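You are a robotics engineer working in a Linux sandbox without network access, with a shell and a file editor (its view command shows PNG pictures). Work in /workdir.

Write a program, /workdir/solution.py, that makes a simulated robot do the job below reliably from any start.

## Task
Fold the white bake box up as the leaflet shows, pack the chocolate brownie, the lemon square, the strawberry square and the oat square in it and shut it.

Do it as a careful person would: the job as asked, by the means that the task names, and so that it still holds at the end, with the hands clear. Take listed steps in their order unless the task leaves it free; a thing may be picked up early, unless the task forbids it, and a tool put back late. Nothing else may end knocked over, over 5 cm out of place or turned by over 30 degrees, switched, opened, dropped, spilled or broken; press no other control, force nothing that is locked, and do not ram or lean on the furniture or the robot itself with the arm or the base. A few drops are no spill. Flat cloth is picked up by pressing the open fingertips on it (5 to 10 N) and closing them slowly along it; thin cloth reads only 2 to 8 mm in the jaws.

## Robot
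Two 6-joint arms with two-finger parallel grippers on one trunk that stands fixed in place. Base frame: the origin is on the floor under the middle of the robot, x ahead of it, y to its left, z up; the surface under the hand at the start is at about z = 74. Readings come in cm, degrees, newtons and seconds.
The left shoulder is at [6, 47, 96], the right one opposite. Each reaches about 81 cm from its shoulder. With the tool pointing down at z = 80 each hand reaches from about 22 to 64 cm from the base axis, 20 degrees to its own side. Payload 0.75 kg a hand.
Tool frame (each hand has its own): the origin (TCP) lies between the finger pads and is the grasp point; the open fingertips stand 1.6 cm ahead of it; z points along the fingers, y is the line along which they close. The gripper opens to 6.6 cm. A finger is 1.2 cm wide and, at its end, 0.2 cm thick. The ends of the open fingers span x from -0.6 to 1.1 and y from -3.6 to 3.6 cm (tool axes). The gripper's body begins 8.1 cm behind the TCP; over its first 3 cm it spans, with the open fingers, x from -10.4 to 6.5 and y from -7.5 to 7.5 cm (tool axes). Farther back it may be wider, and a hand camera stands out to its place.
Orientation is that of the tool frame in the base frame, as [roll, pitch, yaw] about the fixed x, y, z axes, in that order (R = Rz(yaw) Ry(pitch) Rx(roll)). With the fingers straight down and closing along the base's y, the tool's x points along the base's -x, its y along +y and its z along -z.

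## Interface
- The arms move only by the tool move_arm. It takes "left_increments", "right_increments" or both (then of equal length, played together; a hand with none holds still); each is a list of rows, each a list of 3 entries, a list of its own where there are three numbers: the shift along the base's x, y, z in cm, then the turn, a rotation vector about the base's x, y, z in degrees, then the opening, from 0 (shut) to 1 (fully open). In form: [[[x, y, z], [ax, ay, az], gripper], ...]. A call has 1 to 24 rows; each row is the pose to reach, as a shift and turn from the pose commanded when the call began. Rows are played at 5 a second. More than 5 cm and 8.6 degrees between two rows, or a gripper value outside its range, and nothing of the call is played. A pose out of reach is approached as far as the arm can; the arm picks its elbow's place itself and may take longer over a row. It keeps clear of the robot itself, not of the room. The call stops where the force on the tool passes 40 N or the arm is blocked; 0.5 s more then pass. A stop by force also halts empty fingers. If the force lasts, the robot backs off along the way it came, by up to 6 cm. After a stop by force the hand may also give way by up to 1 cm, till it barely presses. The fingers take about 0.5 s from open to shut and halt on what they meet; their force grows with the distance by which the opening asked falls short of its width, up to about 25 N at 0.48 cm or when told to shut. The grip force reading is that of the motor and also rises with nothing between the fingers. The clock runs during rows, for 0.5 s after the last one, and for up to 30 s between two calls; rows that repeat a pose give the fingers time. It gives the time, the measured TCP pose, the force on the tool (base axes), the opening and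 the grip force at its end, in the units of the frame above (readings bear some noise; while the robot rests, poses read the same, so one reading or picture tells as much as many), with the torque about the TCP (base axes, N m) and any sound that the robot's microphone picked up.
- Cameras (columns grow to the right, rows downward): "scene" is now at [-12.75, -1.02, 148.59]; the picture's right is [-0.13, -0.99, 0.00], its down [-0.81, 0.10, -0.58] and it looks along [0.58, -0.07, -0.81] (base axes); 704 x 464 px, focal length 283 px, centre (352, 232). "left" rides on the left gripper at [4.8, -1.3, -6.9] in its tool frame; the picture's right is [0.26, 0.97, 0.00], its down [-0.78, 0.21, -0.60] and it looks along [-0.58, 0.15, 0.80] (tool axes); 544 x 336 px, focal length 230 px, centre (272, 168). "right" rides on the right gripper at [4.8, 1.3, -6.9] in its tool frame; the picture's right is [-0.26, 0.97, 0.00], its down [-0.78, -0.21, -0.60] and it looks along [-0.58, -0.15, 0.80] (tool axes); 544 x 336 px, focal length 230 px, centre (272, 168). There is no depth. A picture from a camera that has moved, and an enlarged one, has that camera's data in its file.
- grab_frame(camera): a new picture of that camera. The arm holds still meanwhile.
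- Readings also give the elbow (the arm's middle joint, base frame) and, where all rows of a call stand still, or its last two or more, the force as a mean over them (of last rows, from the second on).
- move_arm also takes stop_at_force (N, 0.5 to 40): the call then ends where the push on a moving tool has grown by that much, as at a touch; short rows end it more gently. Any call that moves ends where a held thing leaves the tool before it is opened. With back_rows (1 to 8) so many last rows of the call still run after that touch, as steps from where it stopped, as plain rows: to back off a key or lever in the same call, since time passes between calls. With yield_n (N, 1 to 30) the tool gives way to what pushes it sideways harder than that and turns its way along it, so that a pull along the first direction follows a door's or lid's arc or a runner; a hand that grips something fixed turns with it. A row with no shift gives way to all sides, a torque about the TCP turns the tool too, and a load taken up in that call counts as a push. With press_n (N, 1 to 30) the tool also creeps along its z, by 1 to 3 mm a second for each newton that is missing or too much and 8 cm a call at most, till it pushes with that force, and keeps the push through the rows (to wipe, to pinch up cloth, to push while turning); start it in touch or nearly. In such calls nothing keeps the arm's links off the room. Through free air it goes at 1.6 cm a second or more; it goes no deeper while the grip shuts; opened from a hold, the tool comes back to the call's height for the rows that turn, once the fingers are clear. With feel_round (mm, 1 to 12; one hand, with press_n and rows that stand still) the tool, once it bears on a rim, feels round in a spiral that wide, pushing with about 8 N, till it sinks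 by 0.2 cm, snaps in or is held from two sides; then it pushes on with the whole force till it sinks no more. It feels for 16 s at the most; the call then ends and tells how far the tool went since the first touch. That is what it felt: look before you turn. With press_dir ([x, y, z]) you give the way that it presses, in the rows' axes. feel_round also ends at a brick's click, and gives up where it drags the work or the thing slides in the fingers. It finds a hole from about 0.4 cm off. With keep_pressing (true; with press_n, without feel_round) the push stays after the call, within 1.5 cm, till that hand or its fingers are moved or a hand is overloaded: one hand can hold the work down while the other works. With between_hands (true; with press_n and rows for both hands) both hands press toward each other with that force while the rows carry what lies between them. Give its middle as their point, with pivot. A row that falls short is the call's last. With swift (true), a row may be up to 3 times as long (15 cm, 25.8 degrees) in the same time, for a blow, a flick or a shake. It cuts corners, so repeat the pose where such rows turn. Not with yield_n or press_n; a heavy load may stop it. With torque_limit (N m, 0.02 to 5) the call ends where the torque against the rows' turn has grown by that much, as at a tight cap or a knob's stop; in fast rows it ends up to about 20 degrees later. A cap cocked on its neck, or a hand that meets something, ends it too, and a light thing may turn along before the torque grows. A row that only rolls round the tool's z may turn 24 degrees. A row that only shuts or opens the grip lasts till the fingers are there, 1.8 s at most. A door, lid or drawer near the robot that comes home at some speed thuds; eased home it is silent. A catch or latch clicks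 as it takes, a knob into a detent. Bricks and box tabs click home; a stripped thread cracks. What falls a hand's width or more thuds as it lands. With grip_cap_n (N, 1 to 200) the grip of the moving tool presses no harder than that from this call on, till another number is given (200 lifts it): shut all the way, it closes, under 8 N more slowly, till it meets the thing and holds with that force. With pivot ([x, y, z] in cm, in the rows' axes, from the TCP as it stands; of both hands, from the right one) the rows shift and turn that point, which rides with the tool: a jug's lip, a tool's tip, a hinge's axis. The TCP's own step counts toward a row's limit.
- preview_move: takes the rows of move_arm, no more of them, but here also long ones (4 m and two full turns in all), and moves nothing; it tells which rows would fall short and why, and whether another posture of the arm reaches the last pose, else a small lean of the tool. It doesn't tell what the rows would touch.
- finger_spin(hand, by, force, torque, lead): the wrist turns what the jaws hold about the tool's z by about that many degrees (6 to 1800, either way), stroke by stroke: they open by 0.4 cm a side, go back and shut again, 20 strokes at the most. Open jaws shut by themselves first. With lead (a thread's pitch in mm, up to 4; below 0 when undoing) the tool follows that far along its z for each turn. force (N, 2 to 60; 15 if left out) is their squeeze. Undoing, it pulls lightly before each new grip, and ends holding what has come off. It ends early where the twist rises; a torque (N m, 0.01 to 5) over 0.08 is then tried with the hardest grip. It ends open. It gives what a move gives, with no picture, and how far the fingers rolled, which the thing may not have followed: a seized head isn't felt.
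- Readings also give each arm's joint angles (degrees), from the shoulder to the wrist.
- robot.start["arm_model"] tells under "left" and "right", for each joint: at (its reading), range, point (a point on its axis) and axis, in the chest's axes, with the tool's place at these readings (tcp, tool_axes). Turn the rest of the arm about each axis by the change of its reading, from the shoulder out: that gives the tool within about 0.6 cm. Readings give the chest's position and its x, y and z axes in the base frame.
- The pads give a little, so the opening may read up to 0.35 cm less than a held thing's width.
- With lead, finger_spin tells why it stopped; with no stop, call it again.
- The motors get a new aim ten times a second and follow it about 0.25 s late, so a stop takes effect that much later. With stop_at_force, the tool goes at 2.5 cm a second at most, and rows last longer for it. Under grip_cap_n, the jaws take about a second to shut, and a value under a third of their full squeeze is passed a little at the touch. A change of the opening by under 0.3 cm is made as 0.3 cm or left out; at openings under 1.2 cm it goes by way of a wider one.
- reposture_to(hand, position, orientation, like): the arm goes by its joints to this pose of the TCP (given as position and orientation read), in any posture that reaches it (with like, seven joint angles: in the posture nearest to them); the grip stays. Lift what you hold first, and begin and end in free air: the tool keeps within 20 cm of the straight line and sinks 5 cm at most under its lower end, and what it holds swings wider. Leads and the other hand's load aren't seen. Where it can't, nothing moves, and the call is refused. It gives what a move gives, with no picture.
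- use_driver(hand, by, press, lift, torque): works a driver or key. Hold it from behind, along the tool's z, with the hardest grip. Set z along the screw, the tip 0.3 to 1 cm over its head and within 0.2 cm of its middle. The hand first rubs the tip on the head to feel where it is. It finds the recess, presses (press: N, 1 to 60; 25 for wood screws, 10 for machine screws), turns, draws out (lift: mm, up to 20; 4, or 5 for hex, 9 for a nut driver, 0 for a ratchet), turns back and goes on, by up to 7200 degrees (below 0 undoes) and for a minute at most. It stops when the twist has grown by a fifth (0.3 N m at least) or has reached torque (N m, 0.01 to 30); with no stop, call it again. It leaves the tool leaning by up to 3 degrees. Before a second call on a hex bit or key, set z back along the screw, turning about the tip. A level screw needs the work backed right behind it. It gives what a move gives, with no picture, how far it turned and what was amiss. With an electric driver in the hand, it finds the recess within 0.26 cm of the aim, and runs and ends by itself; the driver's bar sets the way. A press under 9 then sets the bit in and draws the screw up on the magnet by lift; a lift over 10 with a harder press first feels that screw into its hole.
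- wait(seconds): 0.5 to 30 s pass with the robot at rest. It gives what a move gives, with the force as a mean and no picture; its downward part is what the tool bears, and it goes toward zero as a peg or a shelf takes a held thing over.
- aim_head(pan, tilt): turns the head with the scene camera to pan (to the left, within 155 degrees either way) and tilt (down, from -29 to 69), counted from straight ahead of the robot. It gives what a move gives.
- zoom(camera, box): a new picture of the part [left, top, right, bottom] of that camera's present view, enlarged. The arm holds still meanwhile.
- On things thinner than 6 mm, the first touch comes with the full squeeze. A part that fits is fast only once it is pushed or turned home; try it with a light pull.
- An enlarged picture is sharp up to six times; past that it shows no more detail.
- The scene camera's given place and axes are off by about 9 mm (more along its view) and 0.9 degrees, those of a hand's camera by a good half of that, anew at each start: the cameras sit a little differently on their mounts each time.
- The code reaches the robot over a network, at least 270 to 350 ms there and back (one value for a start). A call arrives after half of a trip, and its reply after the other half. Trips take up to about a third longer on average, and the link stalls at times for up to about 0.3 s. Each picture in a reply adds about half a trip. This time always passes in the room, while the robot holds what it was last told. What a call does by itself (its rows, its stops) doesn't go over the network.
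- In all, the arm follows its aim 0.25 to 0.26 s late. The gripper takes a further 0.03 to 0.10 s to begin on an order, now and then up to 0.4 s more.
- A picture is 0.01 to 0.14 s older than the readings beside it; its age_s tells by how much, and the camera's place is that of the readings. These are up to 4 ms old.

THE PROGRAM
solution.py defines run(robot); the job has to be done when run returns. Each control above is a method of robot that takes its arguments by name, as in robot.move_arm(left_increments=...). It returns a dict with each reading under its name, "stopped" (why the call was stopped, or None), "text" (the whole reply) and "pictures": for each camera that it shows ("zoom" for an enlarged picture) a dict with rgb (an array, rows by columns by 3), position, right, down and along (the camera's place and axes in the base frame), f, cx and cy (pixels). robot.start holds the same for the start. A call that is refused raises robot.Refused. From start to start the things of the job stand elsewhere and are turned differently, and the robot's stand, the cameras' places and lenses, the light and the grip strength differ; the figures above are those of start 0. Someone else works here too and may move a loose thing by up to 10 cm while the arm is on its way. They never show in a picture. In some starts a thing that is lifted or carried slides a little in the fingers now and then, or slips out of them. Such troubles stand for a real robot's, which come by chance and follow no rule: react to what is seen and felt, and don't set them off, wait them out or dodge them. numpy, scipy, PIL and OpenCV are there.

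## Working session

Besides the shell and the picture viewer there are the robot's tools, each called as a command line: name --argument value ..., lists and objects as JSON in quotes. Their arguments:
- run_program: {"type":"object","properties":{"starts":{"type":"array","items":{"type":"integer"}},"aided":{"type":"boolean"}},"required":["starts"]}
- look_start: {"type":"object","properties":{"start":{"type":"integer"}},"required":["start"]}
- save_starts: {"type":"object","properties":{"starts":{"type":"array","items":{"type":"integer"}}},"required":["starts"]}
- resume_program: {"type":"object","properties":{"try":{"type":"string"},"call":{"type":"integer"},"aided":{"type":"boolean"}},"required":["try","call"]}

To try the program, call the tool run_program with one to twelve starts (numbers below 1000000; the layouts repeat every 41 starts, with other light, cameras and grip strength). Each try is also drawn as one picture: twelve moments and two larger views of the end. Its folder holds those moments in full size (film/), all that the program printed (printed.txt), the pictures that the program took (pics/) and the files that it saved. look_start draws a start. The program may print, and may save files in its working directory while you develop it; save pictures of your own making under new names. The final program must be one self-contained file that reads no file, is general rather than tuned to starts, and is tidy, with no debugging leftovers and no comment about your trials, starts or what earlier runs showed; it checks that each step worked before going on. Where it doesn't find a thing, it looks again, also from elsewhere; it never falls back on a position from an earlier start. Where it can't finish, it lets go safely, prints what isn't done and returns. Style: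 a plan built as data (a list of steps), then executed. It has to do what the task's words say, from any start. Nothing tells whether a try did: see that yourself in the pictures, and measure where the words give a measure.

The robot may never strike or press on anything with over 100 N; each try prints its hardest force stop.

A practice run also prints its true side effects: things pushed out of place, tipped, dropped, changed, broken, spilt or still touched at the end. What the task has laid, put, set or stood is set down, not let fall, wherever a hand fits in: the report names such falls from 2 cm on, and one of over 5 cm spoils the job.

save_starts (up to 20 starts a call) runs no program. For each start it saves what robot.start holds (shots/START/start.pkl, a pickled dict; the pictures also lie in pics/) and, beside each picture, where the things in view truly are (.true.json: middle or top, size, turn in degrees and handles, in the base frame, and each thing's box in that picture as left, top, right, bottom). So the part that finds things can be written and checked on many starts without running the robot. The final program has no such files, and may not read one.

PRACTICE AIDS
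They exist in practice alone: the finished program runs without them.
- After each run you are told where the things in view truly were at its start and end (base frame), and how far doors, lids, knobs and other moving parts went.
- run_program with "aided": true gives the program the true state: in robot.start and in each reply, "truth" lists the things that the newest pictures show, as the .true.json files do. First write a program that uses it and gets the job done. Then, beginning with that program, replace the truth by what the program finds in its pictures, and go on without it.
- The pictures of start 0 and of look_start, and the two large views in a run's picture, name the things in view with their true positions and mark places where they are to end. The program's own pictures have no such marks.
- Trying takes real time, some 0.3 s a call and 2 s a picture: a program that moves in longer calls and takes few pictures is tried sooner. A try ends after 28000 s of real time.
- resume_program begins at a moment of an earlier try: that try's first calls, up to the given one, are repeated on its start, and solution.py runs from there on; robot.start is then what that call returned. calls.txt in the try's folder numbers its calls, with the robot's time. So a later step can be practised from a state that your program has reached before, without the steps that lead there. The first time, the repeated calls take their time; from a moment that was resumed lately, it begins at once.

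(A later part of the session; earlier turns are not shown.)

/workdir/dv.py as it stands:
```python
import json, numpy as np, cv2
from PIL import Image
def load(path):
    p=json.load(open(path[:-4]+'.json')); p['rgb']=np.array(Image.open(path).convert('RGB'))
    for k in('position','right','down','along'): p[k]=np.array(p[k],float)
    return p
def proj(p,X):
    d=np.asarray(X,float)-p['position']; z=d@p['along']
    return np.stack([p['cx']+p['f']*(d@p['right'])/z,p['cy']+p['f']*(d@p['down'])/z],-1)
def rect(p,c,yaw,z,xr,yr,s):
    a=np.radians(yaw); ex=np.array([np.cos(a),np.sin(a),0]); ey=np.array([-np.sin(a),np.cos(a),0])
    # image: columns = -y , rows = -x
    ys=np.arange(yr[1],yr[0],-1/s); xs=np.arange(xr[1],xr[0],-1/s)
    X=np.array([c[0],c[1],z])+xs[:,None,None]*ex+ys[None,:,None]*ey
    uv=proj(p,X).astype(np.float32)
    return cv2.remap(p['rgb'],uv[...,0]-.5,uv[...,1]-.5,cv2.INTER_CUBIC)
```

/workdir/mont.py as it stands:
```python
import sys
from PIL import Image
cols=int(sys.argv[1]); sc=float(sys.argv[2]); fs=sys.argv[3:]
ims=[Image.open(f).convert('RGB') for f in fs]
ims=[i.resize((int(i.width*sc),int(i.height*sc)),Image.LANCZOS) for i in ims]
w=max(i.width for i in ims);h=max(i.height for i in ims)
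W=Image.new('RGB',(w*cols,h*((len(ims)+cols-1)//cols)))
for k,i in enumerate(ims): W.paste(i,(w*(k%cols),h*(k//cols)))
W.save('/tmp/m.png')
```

View /tmp/m.png

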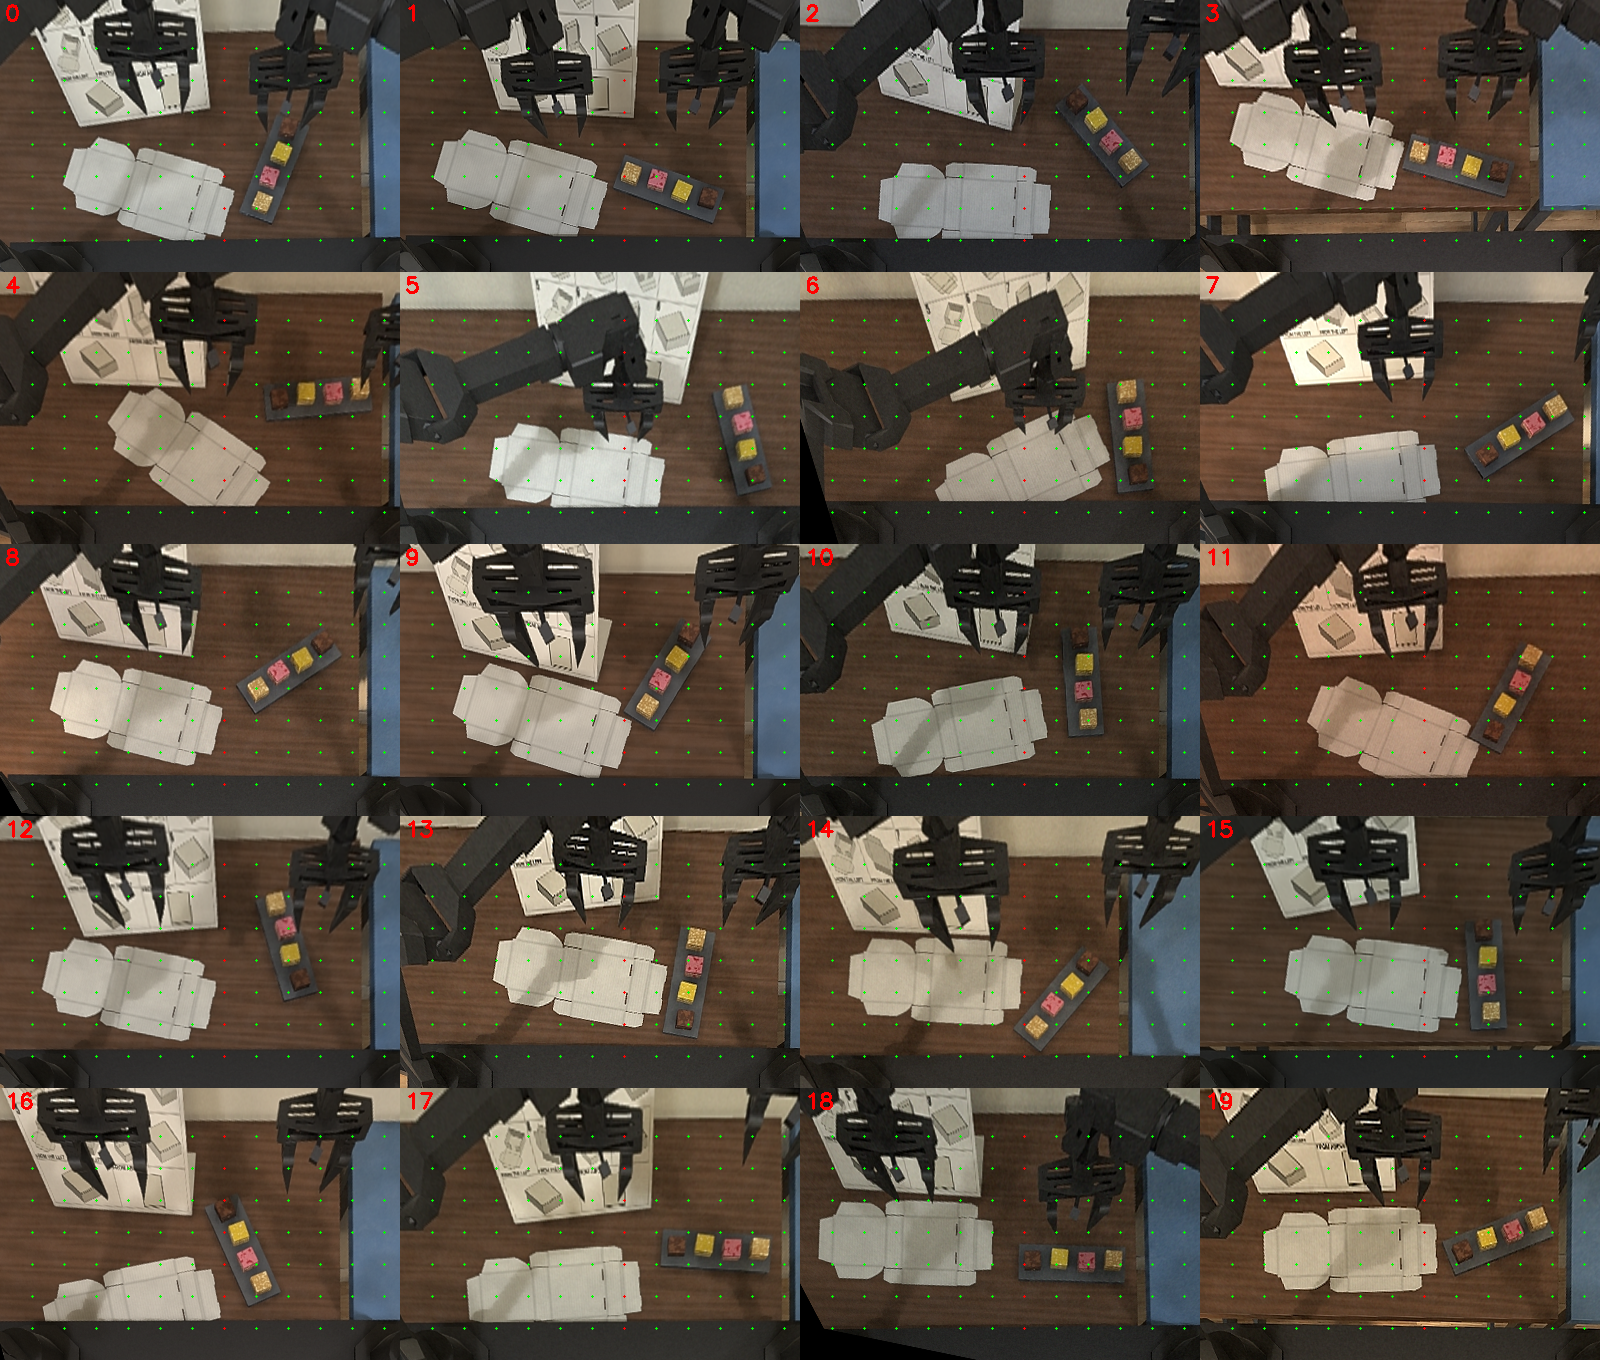

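```bash
cd /workdir
cat > lib0.py <<'E'
import numpy as np, json, pickle
from scipy.spatial.transform import Rotation as Rot
DOWN=Rot.from_euler('xyz',[180,0,180],degrees=True)
def rz(a): return Rot.from_euler('z',a,degrees=True)
def tool(yaw=0,lean=0,toward=0):
    """yaw about vertical from DOWN, then fingertips lean by `lean` toward azimuth `toward`"""
    a=np.radians(toward)
    return Rot.from_rotvec(np.array([np.sin(a),-np.cos(a),0])*lean,degrees=True)*rz(yaw)*DOWN
class Rig:
    def __init__(s,robot):
        s.r=robot; s.last=robot.start
        s.cmd={h:[np.array(s.last[h+'_position']),Rot.from_euler('xyz',s.last[h+'_orientation'],degrees=True),1.0] for h in('left','right')}
    def pose(s,h): return np.array(s.last[h+'_position']),Rot.from_euler('xyz',s.last[h+'_orientation'],degrees=True)
    def tip(s,h,loc=(0.25,0,1.6)):
        p,R=s.pose(h); return p+R.apply(loc)
    def go(s,step=3,turn=8,hold=0,**kw):
        ways={h:kw.pop(h) for h in('left','right') if h in kw}
        rows={h:[] for h in ways}; cur={h:list(s.cmd[h]) for h in ways}
        for k in range(len(next(iter(ways.values())))):
            n=1
            for h in ways:
                p,R,g=ways[h][k]
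                n=max(n,np.linalg.norm(np.array(p)-cur[h][0])/step,np.degrees((R*cur[h][1].inv()).magnitude())/turn)
            n=int(np.ceil(n-1e-6))
            for h in ways:
                p,R,g=ways[h][k]; p0,R0,g0=cur[h]; p=np.array(p,float); rv=(R*R0.inv()).as_rotvec()
                for i in range(1,n+1): rows[h].append((p0+(p-p0)*i/n,Rot.from_rotvec(rv*i/n)*R0,g0+(g-g0)*i/n))
                cur[h]=[p,R,g]
        for h in ways: rows[h]+=[rows[h][-1]]*hold
        N=len(rows[h])
        for a in range(0,N,24):
            args={}
            for h in ways:
                p0,R0,_=s.cmd[h]
                args[h+'_increments']=[[list(p-p0),list((R*R0.inv()).as_rotvec(degrees=True)),float(np.clip(g,0,1))] for p,R,g in rows[h][a:a+24]]
                s.cmd[h]=list(rows[h][a:a+24][-1])
            s.last=s.r.move_arm(**args,**kw)
            if s.last['stopped']:
                print('STOP',s.last['stopped'])
                for h in ways: s.cmd[h][:2]=s.pose(h)
                break
        return s.last
    def show(s,h,tag=''):
        p,R=s.pose(h); L=s.last
        print(tag,h[0],'tip',s.tip(h).round(2),'err',(p-s.cmd[h][0]).round(2),(R*s.cmd[h][1].inv()).as_rotvec(degrees=True).round(1),'F',L[h+'_ft_force'],'w',L[h+'_width'],L[h+'_gripper_force'],L.get('sound',''))
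    def truth(s,r=None):
        return {t['name'].replace('white bake box','').strip() or 'box':t for t in (r or s.last).get('truth',[])}
    def angles(s,tag='',r=None):
        T=s.truth(r); b=T.get('box')
        print(tag,'box',b and (b['centre'],b['yaw'],b['tilt']),{k:t['now'] for k,t in T.items() if 'now' in t and abs(t['now'])>0.5})
    def zoom(s,X,half=50):
        p=s.scene; d=np.array(X)-p['position']
        u,v=p['cx']+p['f']*d@p['right']/(d@p['along']), p['cy']+p['f']*d@p['down']/(d@p['along'])
        return s.r.zoom(camera='scene',box=[u-half*1.5,v-half,u+half*1.5,v+half])
    def look(s,pan,tilt):
        s.r.aim_head(pan=pan,tilt=tilt); r=s.r.grab_frame(camera='scene'); s.scene=r['pictures']['scene']; return r
def at(tip,R,g=0,loc=(0.25,0,1.6)): return (np.array(tip,float)-R.apply(loc),R,g)
E
cat > exp.py <<'E'
def run(robot):
    G=Rig(robot); G.look(5,50)
    b=G.truth(robot.start)['box']; c=np.array(b['centre']); c[2]=74; Y=b['yaw']
    B=lambda x,y,z: c+rz(Y).apply([x,y,z])
    print(robot.preview_move(left_increments=[[[0,0,0],[0,0,0],1],[[50,0,0],[0,0,0],1]])['text'])
    R=tool(-30)
    G.go(left=[at(B(0,6,10),R)],right=[at([30,-30,100],tool(0))]); G.show('left')
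    G.go(left=[at(B(0,6,3),R)]); G.show('left')
    for z in [2,1.5,1,.8,.6,.4,.2,0,-.2,-.4,-.6,-.8,-1,-1.5,-2,-1.5,-1,-.5,0,.5,1,1.5,2,3]:
        G.go(left=[at(B(0,6,z),R)],hold=2); G.show('left',z)
    G.angles()
    for x in [.2,.4,.6,.8,1,2,1.8,1.6,1.4,1.2,1,0]:
        G.go(left=[at(B(x,6,3),R)],hold=2); G.show('left',x)
    G.go(left=[at(B(0,6,-1),R)],hold=2,step=1); G.show('left')
    for x in [-.5,-1,-1.5,-2,-3,-4]:
        G.go(left=[at(B(x,6,-1),R)],hold=2); G.show('left',x); G.angles()
    r=G.zoom(c); G.angles('',r)
    G.go(left=[at(B(-4,6,5),R)]); G.show('left')
    print(G.last['text'])
    G.go(left=[at(B(-4,6,-3),R)],step=.5,stop_at_force=5); G.show('left'); print(G.last['text'])
    print(robot.preview_move(left_increments=[[[0,0,0],[0,0,0],1],[[50,0,0],[0,0,0],1]])['text'])
    G.go(left=[at(B(-4,6,5),R)]); G.show('left')
E
cat lib0.py exp.py > solution.py
```

```text
(no output)
```

run_program --starts '[15]' --aided true

```text
start 15: the program ran to its end; ended at 77 s after 53 calls; force stops 0; side effects: none; picture: runs/004_start15/film.png
truly, at the start (base frame, cm): white bake box middle [41.9, 8.1, 74.1], turned -8.0 degrees; chocolate brownie middle [56.8, -18.1, 76.2], turned 96.0 degrees; white bake box inside top [41.9, 8.3, 74.3], turned -8.0 degrees; lemon square middle [48.7, -19.3, 76.2], turned 89.0 degrees; strawberry square middle [40.5, -18.9, 76.2], turned 95.0 degrees; oat square middle [32.3, -20.2, 76.2], turned 91.0 degrees; slate board middle [44.6, -19.1, 74.6], turned 93.0 degrees; white bake box left side middle [31.4, 9.5, 74.1], turned to 0.0 degrees (shut 90.0, open 0.0); white bake box inner wall middle [39.6, -8.4, 74.1], turned to 0.0 degrees (shut 90.0, open 0.0); white bake box left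 back ear middle [32.9, 20.5, 74.1], turned to 0.0 degrees (shut 90.0, open 0.0); white bake box left front ear middle [29.8, -1.6, 74.1], turned to -0.0 degrees (shut 90.0, open 0.0); white bake box back wall middle [43.4, 19.1, 74.1], turned to -0.0 degrees (shut 90.0, open 0.0); white bake box front wall middle [40.4, -2.9, 74.1], turned to -0.0 degrees (shut 90.0, open 0.0); white bake box wall top middle [40.0, -5.7, 74.1], turned to -0.0 degrees (shut 90.0, open 0.0); white bake box right side middle [52.4, 6.7, 74.1], turned to 0.0 degrees (shut 90.0, open 0.0); white bake box right front ear middle [50.9, -4.5, 74.1], turned to -0.0 degrees (shut 90.0, open 0.0)
truly, at the end (base frame, cm): white bake box middle [38.7, 8.6, 74.2], turned -8.0 degrees; chocolate brownie middle [56.8, -18.1, 76.2], turned 96.0 degrees; white bake box inside top [38.7, 8.7, 74.3], turned -8.0 degrees; lemon square middle [48.7, -19.3, 76.2], turned 89.0 degrees; strawberry square middle [40.5, -18.9, 76.2], turned 95.0 degrees; oat square middle [32.3, -20.2, 76.2], turned 91.0 degrees; white bake box back wall middle [40.1, 19.6, 74.2], turned to 0.0 degrees (shut 90.0, open 0.0); white bake box left back ear middle [29.6, 20.9, 74.2], turned to 0.0 degrees (shut 90.0, open 0.0); white bake box left side middle [28.1, 10.0, 74.2], turned to 0.0 degrees (shut 90.0, open 0.0); white bake box right back ear middle [50.6, 18.2, 74.2], turned to 0.0 degrees (shut 90.0, open 0.0); white bake box right side middle [49.2, 7.2, 74.2], turned to 0.1 degrees (shut 90.0, open 0.0); white bake box lid middle [41.5, 30.1, 74.2], turned to -0.0 degrees (shut 90.0, open 0.0); white bake box front wall middle [37.2, -2.5, 74.2], turned to 0.1 degrees (shut 90.0, open 0.0); white bake box left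 lid wing middle [32.0, 31.7, 74.2], turned to 0.0 degrees (shut 90.0, open 0.0); white bake box right lid wing middle [51.1, 29.2, 74.2], turned to 0.0 degrees (shut 90.0, open 0.0); white bake box left front ear middle [26.7, -1.2, 74.2], turned to 0.0 degrees (shut 90.0, open 0.0)
truly, parts that move: white bake box left side turns from 90 (shut) to 0 (open) degrees: 0 at the start, 0 to 0 on the way, 0 at the end; white bake box inner wall turns from 90 (shut) to 0 (open) degrees: 0 at the start, 0 to 0 on the way, 0 at the end; white bake box left back ear turns from 90 (shut) to 0 (open) degrees: 0 at the start, 0 to 0 on the way, 0 at the end; white bake box left front ear turns from 90 (shut) to 0 (open) degrees: -0 at the start, -0 to -0 on the way, 0 at the end; white bake box back wall turns from 90 (shut) to 0 (open) degrees: -0 at the start, -0 to 0.1 on the way, 0 at the end; white bake box front wall turns from 90 (shut) to 0 (open) degrees: -0 at the start, -0 to 0.1 on the way, 0.1 at the end; white bake box wall top turns from 90 (shut) to 0 (open) degrees: -0 at the start, -0 to -0 on the way, 0 at the end; white bake box right side turns from 90 (shut) to 0 (open) degrees: 0 at the start, 0 to 0.1 on the way, 0.1 at the end

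-4 l tip [39.85 14.6  74.39] err [1.05 0.06 1.4 ] [-1.9 -1.1  0.2] F [9.5, -3.3, 13.0] w 0.0 23.5 
 box ([39.1, 8.5, 74.1], -8.0, 0) {}
 box ([39.1, 8.5, 74.1], -8.0, 0) {}
 l tip [38.08 15.44 77.7 ] err [-0.64  0.82 -1.31] [ 0.7  2.  -0.3] F [-0.6, 0.6, -1.6] w 0.0 23.7 
time: 71.4
left_position: [38.35, 15.29, 79.29]
left_orientation: [-179.6, -2.1, 149.7]
left_ft_force: [-0.6, 0.6, -1.6]
left_torque: [-0.09, -0.08, 0.0]
left_width: 0.0
left_gripper_force: 23.7
left_joint angles: [44.0, 34.8, 0.0, 92.1, 1.1, 55.1, 13.1]
left_elbow: [21.79, 31.69, 117.19]
right_position: [30.26, -29.92, 101.65]
right_orientation: [-180.0, 0.0, -179.9]
right_ft_force: [-0.2, 0.1, 0.8]
right_torque: [-0.02, 0.01, -0.01]
right_width: 0.0
right_gripper_force: 21.9
right_joint angles: [35.2, -11.1, 0.0, 110.6, 0.0, 80.5, 35.0]
right_elbow: [6.1, -47.01, 126.6]
left joints allow a turn about the tool's z of: [190.0, -160.0]
chest position: [0.01, 0.02, 96.01]
chest axes: [[1.0, 0.0, 0.0], [0.0, 1.0, 0.0], [0.0, 0.0, 1.0]]
head pan, tilt: [5.1, 50.1]
STOP stopped in row 13 (left hand): the force on the tool changed by as much as was asked; the commanded pose now lies on the row's line, as far along as the tool got
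 l tip [38.79 14.65 74.38] err [0. 0. 0.] [0. 0. 0.] F [-1.0, -0.4, 3.6] w 0.0 24.0 
time: 75.0
left_position: [39.01, 14.56, 75.98]
left_orientation: [-179.0, 0.5, 149.8]
left_ft_force: [-1.0, -0.4, 3.6]
left_torque: [-0.02, 0.03, 0.0]
left_width: 0.0
left_gripper_force: 24.0
left_joint angles: [44.1, 38.7, 0.0, 92.4, 1.2, 48.1, 13.1]
left_elbow: [22.78, 30.69, 115.71]
right_position: [30.29, -29.9, 101.66]
right_orientation: [180.0, 0.1, -179.9]
right_ft_force: [1.2, 0.4, 1.3]
right_torque: [-0.07, 0.11, -0.02]
right_width: 0.0
right_gripper_force: 22.0
right_joint angles: [35.2, -11.1, 0.0, 110.6, 0.0, 80.4, 35.0]
right_elbow: [6.1, -47.01, 126.6]
left joints allow a turn about the tool's z of: [180.0, -160.0]
chest position: [0.0, 0.02, 96.01]
chest axes: [[1.0, 0.0, 0.0001], [0.0, 1.0, 0.0], [-0.0001, 0.0, 1.0]]
head pan, tilt: [5.1, 50.1]
stopped in row 13 (left hand): the force on the tool changed by as much as was asked; the commanded pose now lies on the row's line, as far along as the tool got
left hand would fall short: row 2 (row 2: joint 2 at its end (1 is at the shoulder); short by 32.2 cm and 0.0 degrees; no clear posture reaches the last pose from here)
 l tip [38.39 15.2  77.64] err [-0.35  0.58 -1.37] [ 1.   1.1 -0.1] F [-0.3, 0.1, -1.5] w 0.0 23.7
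```

```bash
cd /workdir; cat $(ls -d runs/* | tail -1)/printed.txt
```

```text
left hand would fall short: row 2 (row 2: the arm is stretched; short by 38.7 cm and 0.0 degrees; no clear posture reaches the last pose from here)
 l tip [42.53 14.19 85.02] err [-0.2   0.17  1.02] [-0.8  0.1  0.1] F [0.8, -0.2, 1.5] w 0.0 23.2 
 l tip [42.57 14.09 77.97] err [-0.15  0.07  0.97] [-1.   0.3 -0. ] F [0.8, -0.7, 1.0] w 0.0 23.8 
2 l tip [42.61 14.07 76.84] err [-0.11  0.05  0.84] [-1.   0.3 -0.1] F [1.4, -1.3, 1.6] w 0.0 23.6 
1.5 l tip [42.6  14.09 76.27] err [-0.12  0.07  0.77] [-1.   0.3 -0.1] F [0.8, -0.7, 1.4] w 0.0 23.2 
1 l tip [42.56 14.11 75.74] err [-0.16  0.09  0.74] [-1.   0.3 -0.1] F [1.0, 0.5, 2.2] w 0.0 23.7 
0.8 l tip [42.59 14.09 75.61] err [-0.14  0.07  0.81] [-1.   0.2 -0.1] F [0.9, -0.4, 1.1] w 0.0 23.3 
0.6 l tip [42.55 14.12 75.44] err [-0.17  0.1   0.84] [-1.   0.3 -0.1] F [0.2, 0.0, 1.0] w 0.0 23.1 
0.4 l tip [42.55 14.13 75.19] err [-0.17  0.11  0.79] [-0.9  0.4 -0.1] F [0.4, 0.3, 1.5] w 0.0 23.3 
0.2 l tip [42.53 14.17 74.85] err [-0.19  0.15  0.65] [-0.9  0.4 -0.1] F [-0.1, -0.1, 1.6] w 0.0 23.6 
0 l tip [42.52 14.17 74.65] err [-0.2   0.15  0.65] [-0.9  0.4 -0.1] F [0.4, -1.1, 1.5] w 0.0 23.7 
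-0.2 l tip [42.49 14.23 74.41] err [-0.23  0.21  0.61] [-0.8  0.5 -0.1] F [-1.2, 0.1, 0.9] w 0.0 23.2 
-0.4 l tip [42.49 14.23 74.4 ] err [-0.23  0.21  0.8 ] [-0.8  0.5 -0.1] F [-3.1, 1.8, 6.9] w 0.0 23.5 
-0.6 l tip [42.5  14.22 74.39] err [-0.22  0.2   0.99] [-0.9  0.5 -0.1] F [-2.7, 2.0, 10.5] w 0.0 23.5 
-0.8 l tip [42.52 14.21 74.39] err [-0.2   0.19  1.19] [-0.9  0.4 -0.1] F [-3.9, 2.7, 13.2] w 0.0 23.3 
-1 l tip [42.54 14.19 74.39] err [-0.18  0.17  1.39] [-0.9  0.4 -0.1] F [-4.8, 4.4, 14.9] w 0.0 23.4 
-1.5 l tip [42.63 14.1  74.37] err [-0.1   0.09  1.87] [-1.2  0.1 -0.1] F [-6.5, 5.9, 21.5] w 0.0 22.8 
-2 l tip [42.81 13.92 74.39] err [ 0.07 -0.08  2.39] [-1.5 -0.3 -0.1] F [-8.9, 6.6, 26.1] w 0.0 23.5 
-1.5 l tip [42.82 13.91 74.4 ] err [ 0.08 -0.09  1.9 ] [-1.6 -0.4 -0.1] F [-3.6, 2.8, 21.6] w 0.0 23.5 
-1 l tip [42.82 13.91 74.41] err [ 0.08 -0.09  1.41] [-1.6 -0.4 -0.1] F [-1.9, 2.0, 12.1] w 0.0 23.3 
-0.5 l tip [42.77 13.95 74.41] err [ 0.03 -0.05  0.91] [-1.5 -0.2 -0.1] F [1.4, -1.0, 5.6] w 0.0 23.1 
0 l tip [42.65 14.06 74.38] err [-0.08  0.05  0.38] [-1.2  0.1 -0.1] F [3.5, -2.9, 5.6] w 0.0 23.5 
0.5 l tip [42.39 14.3  74.36] err [-0.32  0.27 -0.14] [-0.7  0.8 -0.1] F [2.1, -1.2, -0.7] w 0.0 23.7 
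1 l tip [42.19 14.48 74.39] err [-0.51  0.44 -0.62] [-0.1  1.4 -0.1] F [2.1, -1.6, -2.1] w 0.0 23.7 
1.5 l tip [42.02 14.61 74.42] err [-0.66  0.56 -1.09] [ 0.2  1.8 -0.1] F [1.1, -1.0, -2.9] w 0.0 23.6 
2 l tip [41.89 14.71 74.59] err [-0.78  0.65 -1.42] [ 0.5  2.1 -0.1] F [2.7, -2.6, -2.9] w 0.0 23.8 
3 l tip [41.83 14.77 75.57] err [-0.84  0.71 -1.44] [ 0.6  2.3 -0.1] F [0.8, -1.9, -3.1] w 0.0 23.1 
 box ([41.9, 8.1, 74.2], -8.0, 0) {}
0.2 l tip [41.97 14.67 75.8 ] err [-0.9   0.64 -1.21] [ 0.6  2.2 -0.1] F [-0.5, 0.6, -2.3] w 0.0 23.6 
0.4 l tip [42.23 14.59 76.  ] err [-0.85  0.6  -1.01] [0.3 2.  0. ] F [-1.8, 0.7, -1.1] w 0.0 23.7 
0.6 l tip [42.47 14.54 76.22] err [-0.82  0.58 -0.79] [0.2 1.7 0. ] F [-2.4, 1.7, -2.1] w 0.0 23.7 
0.8 l tip [42.73 14.39 76.5 ] err [-0.75  0.46 -0.51] [-0.   1.5  0. ] F [-3.6, 3.8, 0.0] w 0.0 23.5 
1 l tip [43.07 14.28 76.76] err [-0.62  0.38 -0.24] [-0.3  1.2  0. ] F [-1.3, 0.8, -1.1] w 0.0 23.3 
2 l tip [44.19 14.04 77.36] err [-0.5   0.29  0.36] [-0.7  0.8 -0.1] F [-4.7, 3.7, 0.8] w 0.0 23.5 
1.8 l tip [44.2  14.03 77.35] err [-0.29  0.25  0.35] [-0.7  0.8 -0.1] F [-1.3, 0.7, 1.2] w 0.0 23.1 
1.6 l tip [44.09 14.1  77.23] err [-0.21  0.3   0.23] [-0.7  0.8 -0.1] F [2.8, -1.4, 0.4] w 0.0 23.1 
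1.4 l tip [43.88 14.26 76.92] err [-0.21  0.43 -0.08] [-0.4  1.1 -0.1] F [3.0, -2.6, 0.3] w 0.0 23.3 
1.2 l tip [43.54 14.37 76.62] err [-0.35  0.5  -0.38] [-0.3  1.3 -0.2] F [3.4, -2.5, -0.4] w 0.0 23.7 
1 l tip [43.35 14.33 76.53] err [-0.34  0.43 -0.48] [-0.1  1.4 -0.2] F [3.0, -3.0, -0.5] w 0.0 23.8 
0 l tip [42.2  14.68 75.83] err [-0.48  0.62 -1.18] [ 0.4  2.1 -0.1] F [5.2, -5.1, -2.5] w 0.0 23.3 
 l tip [42.71 14.14 74.36] err [-0.02  0.13  1.36] [-1.2  0.2 -0.2] F [-1.8, 3.0, 16.4] w 0.0 23.3 
-0.5 l tip [42.71 14.13 74.37] err [0.46 0.06 1.37] [-1.5 -0.3 -0.1] F [2.3, -0.4, 16.1] w 0.0 23.5 
 box ([41.9, 8.0, 74.1], -8.0, 0) {}
-1 l tip [42.64 14.15 74.38] err [0.87 0.02 1.39] [-1.9 -1.   0.1] F [9.9, -3.8, 11.1] w 0.0 23.3 
 box ([41.8, 8.1, 74.1], -8.0, 0) {}
-1.5 l tip [42.16 14.27 74.39] err [0.88 0.07 1.4 ] [-1.9 -1.   0.1] F [9.8, -3.3, 11.7] w 0.0 23.3 
 box ([41.4, 8.2, 74.1], -8.0, 0) {}
-2 l tip [41.73 14.32 74.38] err [0.95 0.06 1.39] [-1.9 -1.   0.1] F [9.5, -3.1, 12.4] w 0.0 23.4 
 box ([41.0, 8.2, 74.1], -8.0, 0) {}
-3 l tip [40.82 14.46 74.4 ] err [1.02 0.06 1.41] [-2.  -1.2  0.2] F [8.6, -2.8, 12.3] w 0.0 23.7 
 box ([40.1, 8.3, 74.1], -8.0, 0) {}
-4 l tip [39.85 14.6  74.39] err [1.05 0.06 1.4 ] [-1.9 -1.1  0.2] F [9.5, -3.3, 13.0] w 0.0 23.5 
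 box ([39.1, 8.5, 74.1], -8.0, 0) {}
 box ([39.1, 8.5, 74.1], -8.0, 0) {}
 l tip [38.08 15.44 77.7 ] err [-0.64  0.82 -1.31] [ 0.7  2.  -0.3] F [-0.6, 0.6, -1.6] w 0.0 23.7 
time: 71.4
left_position: [38.35, 15.29, 79.29]
left_orientation: [-179.6, -2.1, 149.7]
left_ft_force: [-0.6, 0.6, -1.6]
left_torque: [-0.09, -0.08, 0.0]
left_width: 0.0
left_gripper_force: 23.7
left_joint angles: [44.0, 34.8, 0.0, 92.1, 1.1, 55.1, 13.1]
left_elbow: [21.79, 31.69, 117.19]
right_position: [30.26, -29.92, 101.65]
right_orientation: [-180.0, 0.0, -179.9]
right_ft_force: [-0.2, 0.1, 0.8]
right_torque: [-0.02, 0.01, -0.01]
right_width: 0.0
right_gripper_force: 21.9
right_joint angles: [35.2, -11.1, 0.0, 110.6, 0.0, 80.5, 35.0]
right_elbow: [6.1, -47.01, 126.6]
left joints allow a turn about the tool's z of: [190.0, -160.0]
chest position: [0.01, 0.02, 96.01]
chest axes: [[1.0, 0.0, 0.0], [0.0, 1.0, 0.0], [0.0, 0.0, 1.0]]
head pan, tilt: [5.1, 50.1]
STOP stopped in row 13 (left hand): the force on the tool changed by as much as was asked; the commanded pose now lies on the row's line, as far along as the tool got
 l tip [38.79 14.65 74.38] err [0. 0. 0.] [0. 0. 0.] F [-1.0, -0.4, 3.6] w 0.0 24.0 
time: 75.0
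left_position: [39.01, 14.56, 75.98]
left_orientation: [-179.0, 0.5, 149.8]
left_ft_force: [-1.0, -0.4, 3.6]
left_torque: [-0.02, 0.03, 0.0]
left_width: 0.0
left_gripper_force: 24.0
left_joint angles: [44.1, 38.7, 0.0, 92.4, 1.2, 48.1, 13.1]
left_elbow: [22.78, 30.69, 115.71]
right_position: [30.29, -29.9, 101.66]
right_orientation: [180.0, 0.1, -179.9]
right_ft_force: [1.2, 0.4, 1.3]
right_torque: [-0.07, 0.11, -0.02]
right_width: 0.0
right_gripper_force: 22.0
right_joint angles: [35.2, -11.1, 0.0, 110.6, 0.0, 80.4, 35.0]
right_elbow: [6.1, -47.01, 126.6]
left joints allow a turn about the tool's z of: [180.0, -160.0]
chest position: [0.0, 0.02, 96.01]
chest axes: [[1.0, 0.0, 0.0001], [0.0, 1.0, 0.0], [-0.0001, 0.0, 1.0]]
head pan, tilt: [5.1, 50.1]
stopped in row 13 (left hand): the force on the tool changed by as much as was asked; the commanded pose now lies on the row's line, as far along as the tool got
left hand would fall short: row 2 (row 2: joint 2 at its end (1 is at the shoulder); short by 32.2 cm and 0.0 degrees; no clear posture reaches the last pose from here)
 l tip [38.39 15.2  77.64] err [-0.35  0.58 -1.37] [ 1.   1.1 -0.1] F [-0.3, 0.1, -1.5] w 0.0 23.7 
```

```bash
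cd /workdir
cat > kin.py <<'E'
import numpy as np
from scipy.spatial.transform import Rotation as Rot
SIDE={'left':1,'right':-1}
UP,BEND,FORE,HAND=30.585,np.radians(11.23),30.0,19.97
def Rx(a): c,s=np.cos(a),np.sin(a); return np.array([[1,0,0],[0,c,-s],[0,s,c]])
def Ry(a): c,s=np.cos(a),np.sin(a); return np.array([[c,0,s],[0,1,0],[-s,0,c]])
def Rz(a): c,s=np.cos(a),np.sin(a); return np.array([[c,-s,0],[s,c,0],[0,0,1]])
def fk(h,q,full=False):
    s=SIDE[h]; S=np.array([6,47*s,96.])
    A=Rz(-s*q[0]); E=S+A@Ry(q[1]+BEND)[:,2]*UP
    F=A@Ry(q[1]+q[2]); W=E+F[:,2]*FORE
    G=F@Rz(-s*q[3]); R=G@Ry(q[4])@Rz(-s*q[5])
    p=W+R[:,2]*HAND
    if not full: return p,R
    ax=np.array([[0,0,-s],A[:,1],A[:,1],-s*F[:,2],G[:,1],-s*R[:,2]]); pts=np.array([S,S,E,W,W,W])
    return p,R,ax,pts
def ik(h,p,R,near):
    s=SIDE[h]; d=p-R[:,2]*HAND-np.array([6,47*s,96.])
    L=min(np.linalg.norm(d),UP+FORE-1e-3)
    q1=-s*np.arctan2(d[1],d[0]); a=np.arctan2(np.hypot(d[0],d[1]),d[2])
    q2=a-np.arccos((UP**2+L*L-FORE**2)/(2*UP*L))-BEND
    q3=a+np.arccos((FORE**2+L*L-UP**2)/(2*FORE*L))-q2
    M=(Rz(-s*q1)@Ry(q2+q3)).T@R
    b=np.arccos(np.clip(M[2,2],-1,1)); a4=np.arctan2(M[1,2],M[0,2]); a6=np.arctan2(M[2,1],-M[2,0])
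    best=None
    for w in (np.array([-s*a4,b,-s*a6]),np.array([-s*(a4+np.pi),-b,-s*(a6+np.pi)])):
        w=near[3:]+(w-near[3:]+np.pi)%(2*np.pi)-np.pi
        if best is None or np.abs(w-near[3:]).sum()<np.abs(best-near[3:]).sum(): best=w
    return np.r_[q1,q2,q3,best]
def joints(r,h): return np.radians(np.delete(r[h+'_joint angles'],2))
E
python3 - <<'E'
import sys,pickle; sys.path.insert(0,'/workdir')
from kin import *
np.set_printoptions(precision=3,suppress=True,linewidth=160)
for s in (0,4,7):
    d=pickle.load(open(f'shots/{s}/start.pkl','rb'))
    for h in SIDE:
        m=d['arm_model'][h]; q=np.radians(np.delete(m['at'],2)); p,R=fk(h,q)
        print(p-[0,0,96]-m['tcp'],np.degrees(Rot.from_matrix(R@np.array(m['tool_axes'])).as_rotvec()), np.degrees(ik(h,p,R,q)-q), p-d[h+'_position'])
E
cat > exp.py <<'E'
def run(robot):
    np.set_printoptions(precision=2,suppress=True,linewidth=160)
    G=Rig(robot); log=[]
    rng=np.random.default_rng(1)
    for k in range(30):
        ways={}
        for h in SIDE:
            s=SIDE[h]
            if k%3==0:
                base=(np.array([rng.uniform(32,48),s*rng.uniform(14,32),rng.uniform(85,95)]),tool(rng.uniform(-60,60)-s*30,rng.uniform(0,35),-s*rng.uniform(0,120)))
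                ways[h]=[at(*base)]
            else:
                q=ik(h,G.cmd[h][0],G.cmd[h][1].as_matrix(),joints(G.last,h))+np.radians(rng.choice([-1,1],6)*(3 if k%3==1 else 2))
                p,R=fk(h,q); ways[h]=[(p,Rot.from_matrix(R),0)]
        before={h:joints(G.last,h) for h in SIDE}
        G.go(**ways,hold=3)
        for h in SIDE:
            qm=joints(G.last,h); qc=ik(h,G.cmd[h][0],G.cmd[h][1].as_matrix(),qm)
            log.append((h,before[h],qc,qm,G.last[h+'_ft_force'],G.last[h+'_torque']))
    pickle.dump(log,open('fric.pkl','wb'))
E
cat lib0.py kin.py exp.py > solution.py
```

```text
[ 0.    -0.003  0.008] [-0.005  0.036 -0.043] [ 0. -0. -0. -0.  0.  0.] [ 0.    -0.013  0.008]
[-0.011  0.006  0.006] [0.002 0.047 0.041] [-0.  0. -0. -0. -0. -0.] [-0.031  0.016 -0.004]
[-0.005 -0.002  0.005] [-0.005  0.041 -0.045] [ 0.  0. -0. -0.  0.  0.] [-0.015 -0.012  0.005]
[-0.012  0.001  0.002] [-0.005  0.052  0.047] [ 0. -0. -0. -0.  0.  0.] [-0.022  0.011 -0.028]
[-0.005 -0.     0.003] [-0.003  0.038 -0.046] [ 0.  0. -0.  0.  0.  0.] [0.015 0.02  0.003]
[-0.009  0.003 -0.   ] [0.003 0.051 0.046] [ 0. -0.  0.  0.  0.  0.] [-0.019  0.013  0.01 ]
```

run_program --starts '[15,1,8]'

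```text
start 15: the program ran to its end; ended at 68 s after 30 calls; force stops 0; side effects: none; picture: runs/005_start15/film.png
truly, at the start (base frame, cm): white bake box middle [41.9, 8.1, 74.1], turned -8.0 degrees; chocolate brownie middle [56.8, -18.1, 76.2], turned 96.0 degrees; white bake box inside top [41.9, 8.3, 74.3], turned -8.0 degrees; lemon square middle [48.7, -19.3, 76.2], turned 89.0 degrees; strawberry square middle [40.5, -18.9, 76.2], turned 95.0 degrees; oat square middle [32.3, -20.2, 76.2], turned 91.0 degrees; slate board middle [44.6, -19.1, 74.6], turned 93.0 degrees; white bake box left side middle [31.4, 9.5, 74.1], turned to 0.0 degrees (shut 90.0, open 0.0); white bake box inner wall middle [39.6, -8.4, 74.1], turned to 0.0 degrees (shut 90.0, open 0.0); white bake box left back ear middle [32.9, 20.5, 74.1], turned to 0.0 degrees (shut 90.0, open 0.0); white bake box left front ear middle [29.8, -1.6, 74.1], turned to -0.0 degrees (shut 90.0, open 0.0); white bake box back wall middle [43.4, 19.1, 74.1], turned to -0.0 degrees (shut 90.0, open 0.0); white bake box front wall middle [40.4, -2.9, 74.1], turned to -0.0 degrees (shut 90.0, open 0.0); white bake box wall top middle [40.0, -5.7, 74.1], turned to -0.0 degrees (shut 90.0, open 0.0); white bake box right side middle [52.4, 6.7, 74.1], turned to 0.0 degrees (shut 90.0, open 0.0); white bake box right front ear middle [50.9, -4.5, 74.1], turned to -0.0 degrees (shut 90.0, open 0.0)
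truly, at the end (base frame, cm): white bake box middle [41.9, 8.1, 74.1], turned -8.0 degrees; chocolate brownie middle [56.8, -18.1, 76.2], turned 96.0 degrees; white bake box inside top [41.9, 8.3, 74.3], turned -8.0 degrees; lemon square middle [48.7, -19.3, 76.2], turned 89.0 degrees; strawberry square middle [40.5, -18.9, 76.2], turned 95.0 degrees; oat square middle [32.3, -20.2, 76.2], turned 91.0 degrees; slate board middle [44.6, -19.1, 74.6], turned 93.0 degrees; white bake box inner wall middle [39.6, -8.4, 74.1], turned to 0.0 degrees (shut 90.0, open 0.0); white bake box wall top middle [40.0, -5.7, 74.1], turned to -0.0 degrees (shut 90.0, open 0.0); white bake box left back ear middle [32.9, 20.5, 74.1], turned to 0.0 degrees (shut 90.0, open 0.0); white bake box front wall middle [40.4, -2.9, 74.1], turned to -0.0 degrees (shut 90.0, open 0.0); white bake box left front ear middle [29.8, -1.6, 74.1], turned to -0.0 degrees (shut 90.0, open 0.0); white bake box back wall middle [43.4, 19.1, 74.1], turned to -0.0 degrees (shut 90.0, open 0.0); white bake box left side middle [31.4, 9.5, 74.1], turned to 0.0 degrees (shut 90.0, open 0.0); white bake box left lid wing middle [35.3, 31.2, 74.1], turned to 0.0 degrees (shut 90.0, open 0.0); white bake box lid middle [44.8, 29.6, 74.1], turned to 0.0 degrees (shut 90.0, open 0.0)
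truly, parts that move: white bake box left side turns from 90 (shut) to 0 (open) degrees: 0 at the start, 0 to 0 on the way, 0 at the end; white bake box inner wall turns from 90 (shut) to 0 (open) degrees: 0 at the start, 0 to 0 on the way, 0 at the end; white bake box left back ear turns from 90 (shut) to 0 (open) degrees: 0 at the start, 0 to 0 on the way, 0 at the end; white bake box left front ear turns from 90 (shut) to 0 (open) degrees: -0 at the start, -0 to -0 on the way, -0 at the end; white bake box back wall turns from 90 (shut) to 0 (open) degrees: -0 at the start, -0 to -0 on the way, -0 at the end; white bake box front wall turns from 90 (shut) to 0 (open) degrees: -0 at the start, -0 to -0 on the way, -0 at the end; white bake box wall top turns from 90 (shut) to 0 (open) degrees: -0 at the start, -0 to -0 on the way, -0 at the end; white bake box right side turns from 90 (shut) to 0 (open) degrees: 0 at the start, 0 to 0 on the way, 0 at the end

start 1: the program ran to its end; ended at 68 s after 30 calls; force stops 0; side effects: none; picture: runs/005_start1/film.png
truly, at the start (base frame, cm): white bake box middle [36.7, 26.0, 74.1], turned -16.0 degrees; chocolate brownie middle [32.9, -25.0, 76.2], turned -16.0 degrees; white bake box inside top [36.7, 26.2, 74.3], turned -16.0 degrees; lemon square middle [34.9, -17.0, 76.2], turned -23.0 degrees; strawberry square middle [38.4, -9.6, 76.2], turned -17.0 degrees; oat square middle [40.3, -1.6, 76.2], turned -21.0 degrees; white bake box wall top middle [32.9, 12.6, 74.1], turned to -0.0 degrees (shut 90.0, open 0.0); white bake box front wall middle [33.7, 15.3, 74.1], turned to -0.0 degrees (shut 90.0, open 0.0); white bake box inner wall middle [32.2, 10.0, 74.1], turned to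 0.0 degrees (shut 90.0, open 0.0); slate board middle [36.6, -13.3, 74.6], turned -19.0 degrees; white bake box left front ear middle [23.4, 18.1, 74.1], turned to -0.0 degrees (shut 90.0, open 0.0); white bake box right front ear middle [43.8, 12.3, 74.1], turned to -0.0 degrees (shut 90.0, open 0.0); white bake box left side middle [26.5, 28.9, 74.1], turned to 0.0 degrees (shut 90.0, open 0.0); white bake box right side middle [46.9, 23.2, 74.1], turned to 0.0 degrees (shut 90.0, open 0.0); white bake box back wall middle [39.7, 36.8, 74.1], turned to -0.0 degrees (shut 90.0, open 0.0); white bake box left back ear middle [29.5, 39.6, 74.1], turned to 0.0 degrees (shut 90.0, open 0.0)
truly, at the end (base frame, cm): white bake box middle [36.7, 26.0, 74.1], turned -16.0 degrees; chocolate brownie middle [32.9, -25.0, 76.2], turned -16.0 degrees; white bake box inside top [36.7, 26.2, 74.3], turned -16.0 degrees; lemon square middle [34.9, -17.0, 76.2], turned -23.0 degrees; strawberry square middle [38.4, -9.6, 76.2], turned -17.0 degrees; oat square middle [40.3, -1.6, 76.2], turned -21.0 degrees; slate board middle [36.6, -13.3, 74.6], turned -19.0 degrees; white bake box front wall middle [33.7, 15.3, 74.1], turned to -0.0 degrees (shut 90.0, open 0.0); white bake box wall top middle [32.9, 12.6, 74.1], turned to -0.0 degrees (shut 90.0, open 0.0); white bake box right front ear middle [43.8, 12.3, 74.1], turned to -0.0 degrees (shut 90.0, open 0.0); white bake box inner wall middle [32.2, 10.0, 74.1], turned to 0.0 degrees (shut 90.0, open 0.0); white bake box right side middle [46.9, 23.2, 74.1], turned to 0.0 degrees (shut 90.0, open 0.0); white bake box left front ear middle [23.4, 18.1, 74.1], turned to -0.0 degrees (shut 90.0, open 0.0); white bake box left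 side middle [26.5, 28.9, 74.1], turned to 0.0 degrees (shut 90.0, open 0.0); white bake box back wall middle [39.7, 36.8, 74.1], turned to -0.0 degrees (shut 90.0, open 0.0); white bake box right back ear middle [49.9, 33.8, 74.1], turned to 0.0 degrees (shut 90.0, open 0.0)
truly, parts that move: white bake box wall top turns from 90 (shut) to 0 (open) degrees: -0 at the start, -0 to -0 on the way, -0 at the end; white bake box front wall turns from 90 (shut) to 0 (open) degrees: -0 at the start, -0 to -0 on the way, -0 at the end; white bake box inner wall turns from 90 (shut) to 0 (open) degrees: 0 at the start, 0 to 0 on the way, 0 at the end; white bake box left front ear turns from 90 (shut) to 0 (open) degrees: -0 at the start, -0 to -0 on the way, -0 at the end; white bake box right front ear turns from 90 (shut) to 0 (open) degrees: -0 at the start, -0 to -0 on the way, -0 at the end; white bake box left side turns from 90 (shut) to 0 (open) degrees: 0 at the start, 0 to 0 on the way, 0 at the end; white bake box right side turns from 90 (shut) to 0 (open) degrees: 0 at the start, 0 to 0 on the way, 0 at the end; white bake box back wall turns from 90 (shut) to 0 (open) degrees: -0 at the start, -0 to -0 on the way, -0 at the end

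start 8: the program ran to its end; ended at 68 s after 30 calls; force stops 0; side effects: none; picture: runs/005_start8/film.png
truly, at the start (base frame, cm): white bake box middle [40.4, 20.9, 74.1], turned -14.0 degrees; chocolate brownie middle [62.3, -30.2, 76.2], turned 37.0 degrees; white bake box inside top [40.4, 21.1, 74.3], turned -14.0 degrees; lemon square middle [57.0, -23.9, 76.2], turned 30.0 degrees; strawberry square middle [53.0, -16.6, 76.2], turned 36.0 degrees; oat square middle [47.8, -10.3, 76.2], turned 32.0 degrees; white bake box front wall middle [37.8, 10.1, 74.1], turned to -0.0 degrees (shut 90.0, open 0.0); white bake box wall top middle [37.1, 7.4, 74.1], turned to -0.0 degrees (shut 90.0, open 0.0); white bake box left front ear middle [27.4, 12.5, 74.1], turned to -0.0 degrees (shut 90.0, open 0.0); white bake box inner wall middle [36.5, 4.7, 74.1], turned to 0.0 degrees (shut 90.0, open 0.0); white bake box left side middle [30.1, 23.4, 74.1], turned to 0.0 degrees (shut 90.0, open 0.0); white bake box right front ear middle [48.1, 7.5, 74.1], turned to -0.0 degrees (shut 90.0, open 0.0); slate board middle [55.0, -20.2, 74.6], turned 34.0 degrees; white bake box right side middle [50.7, 18.4, 74.1], turned to 0.0 degrees (shut 90.0, open 0.0); white bake box back wall middle [43.0, 31.7, 74.1], turned to -0.0 degrees (shut 90.0, open 0.0); white bake box left back ear middle [32.7, 34.2, 74.1], turned to 0.0 degrees (shut 90.0, open 0.0)
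truly, at the end (base frame, cm): white bake box middle [40.4, 20.9, 74.1], turned -14.0 degrees; chocolate brownie middle [62.3, -30.2, 76.2], turned 37.0 degrees; white bake box inside top [40.4, 21.1, 74.3], turned -14.0 degrees; lemon square middle [57.0, -23.9, 76.2], turned 30.0 degrees; strawberry square middle [53.0, -16.6, 76.2], turned 36.0 degrees; oat square middle [47.8, -10.3, 76.2], turned 32.0 degrees; white bake box left side middle [30.1, 23.4, 74.1], turned to 0.0 degrees (shut 90.0, open 0.0); white bake box front wall middle [37.8, 10.1, 74.1], turned to -0.0 degrees (shut 90.0, open 0.0); slate board middle [55.0, -20.2, 74.6], turned 34.0 degrees; white bake box left front ear middle [27.4, 12.5, 74.1], turned to -0.0 degrees (shut 90.0, open 0.0); white bake box wall top middle [37.1, 7.4, 74.1], turned to -0.0 degrees (shut 90.0, open 0.0); white bake box right side middle [50.7, 18.4, 74.1], turned to 0.0 degrees (shut 90.0, open 0.0); white bake box back wall middle [43.0, 31.7, 74.1], turned to -0.0 degrees (shut 90.0, open 0.0); white bake box inner wall middle [36.5, 4.7, 74.1], turned to 0.0 degrees (shut 90.0, open 0.0); white bake box left back ear middle [32.7, 34.2, 74.1], turned to 0.0 degrees (shut 90.0, open 0.0); white bake box right front ear middle [48.1, 7.5, 74.1], turned to -0.0 degrees (shut 90.0, open 0.0)
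truly, parts that move: white bake box front wall turns from 90 (shut) to 0 (open) degrees: -0 at the start, -0 to -0 on the way, -0 at the end; white bake box wall top turns from 90 (shut) to 0 (open) degrees: -0 at the start, -0 to -0 on the way, -0 at the end; white bake box left front ear turns from 90 (shut) to 0 (open) degrees: -0 at the start, -0 to -0 on the way, -0 at the end; white bake box inner wall turns from 90 (shut) to 0 (open) degrees: 0 at the start, 0 to 0 on the way, 0 at the end; white bake box left side turns from 90 (shut) to 0 (open) degrees: 0 at the start, 0 to 0 on the way, 0 at the end; white bake box right front ear turns from 90 (shut) to 0 (open) degrees: -0 at the start, -0 to -0 on the way, -0 at the end; white bake box right side turns from 90 (shut) to 0 (open) degrees: 0 at the start, 0 to 0 on the way, 0 at the end; white bake box back wall turns from 90 (shut) to 0 (open) degrees: -0 at the start, -0 to -0 on the way, -0 at the end
```

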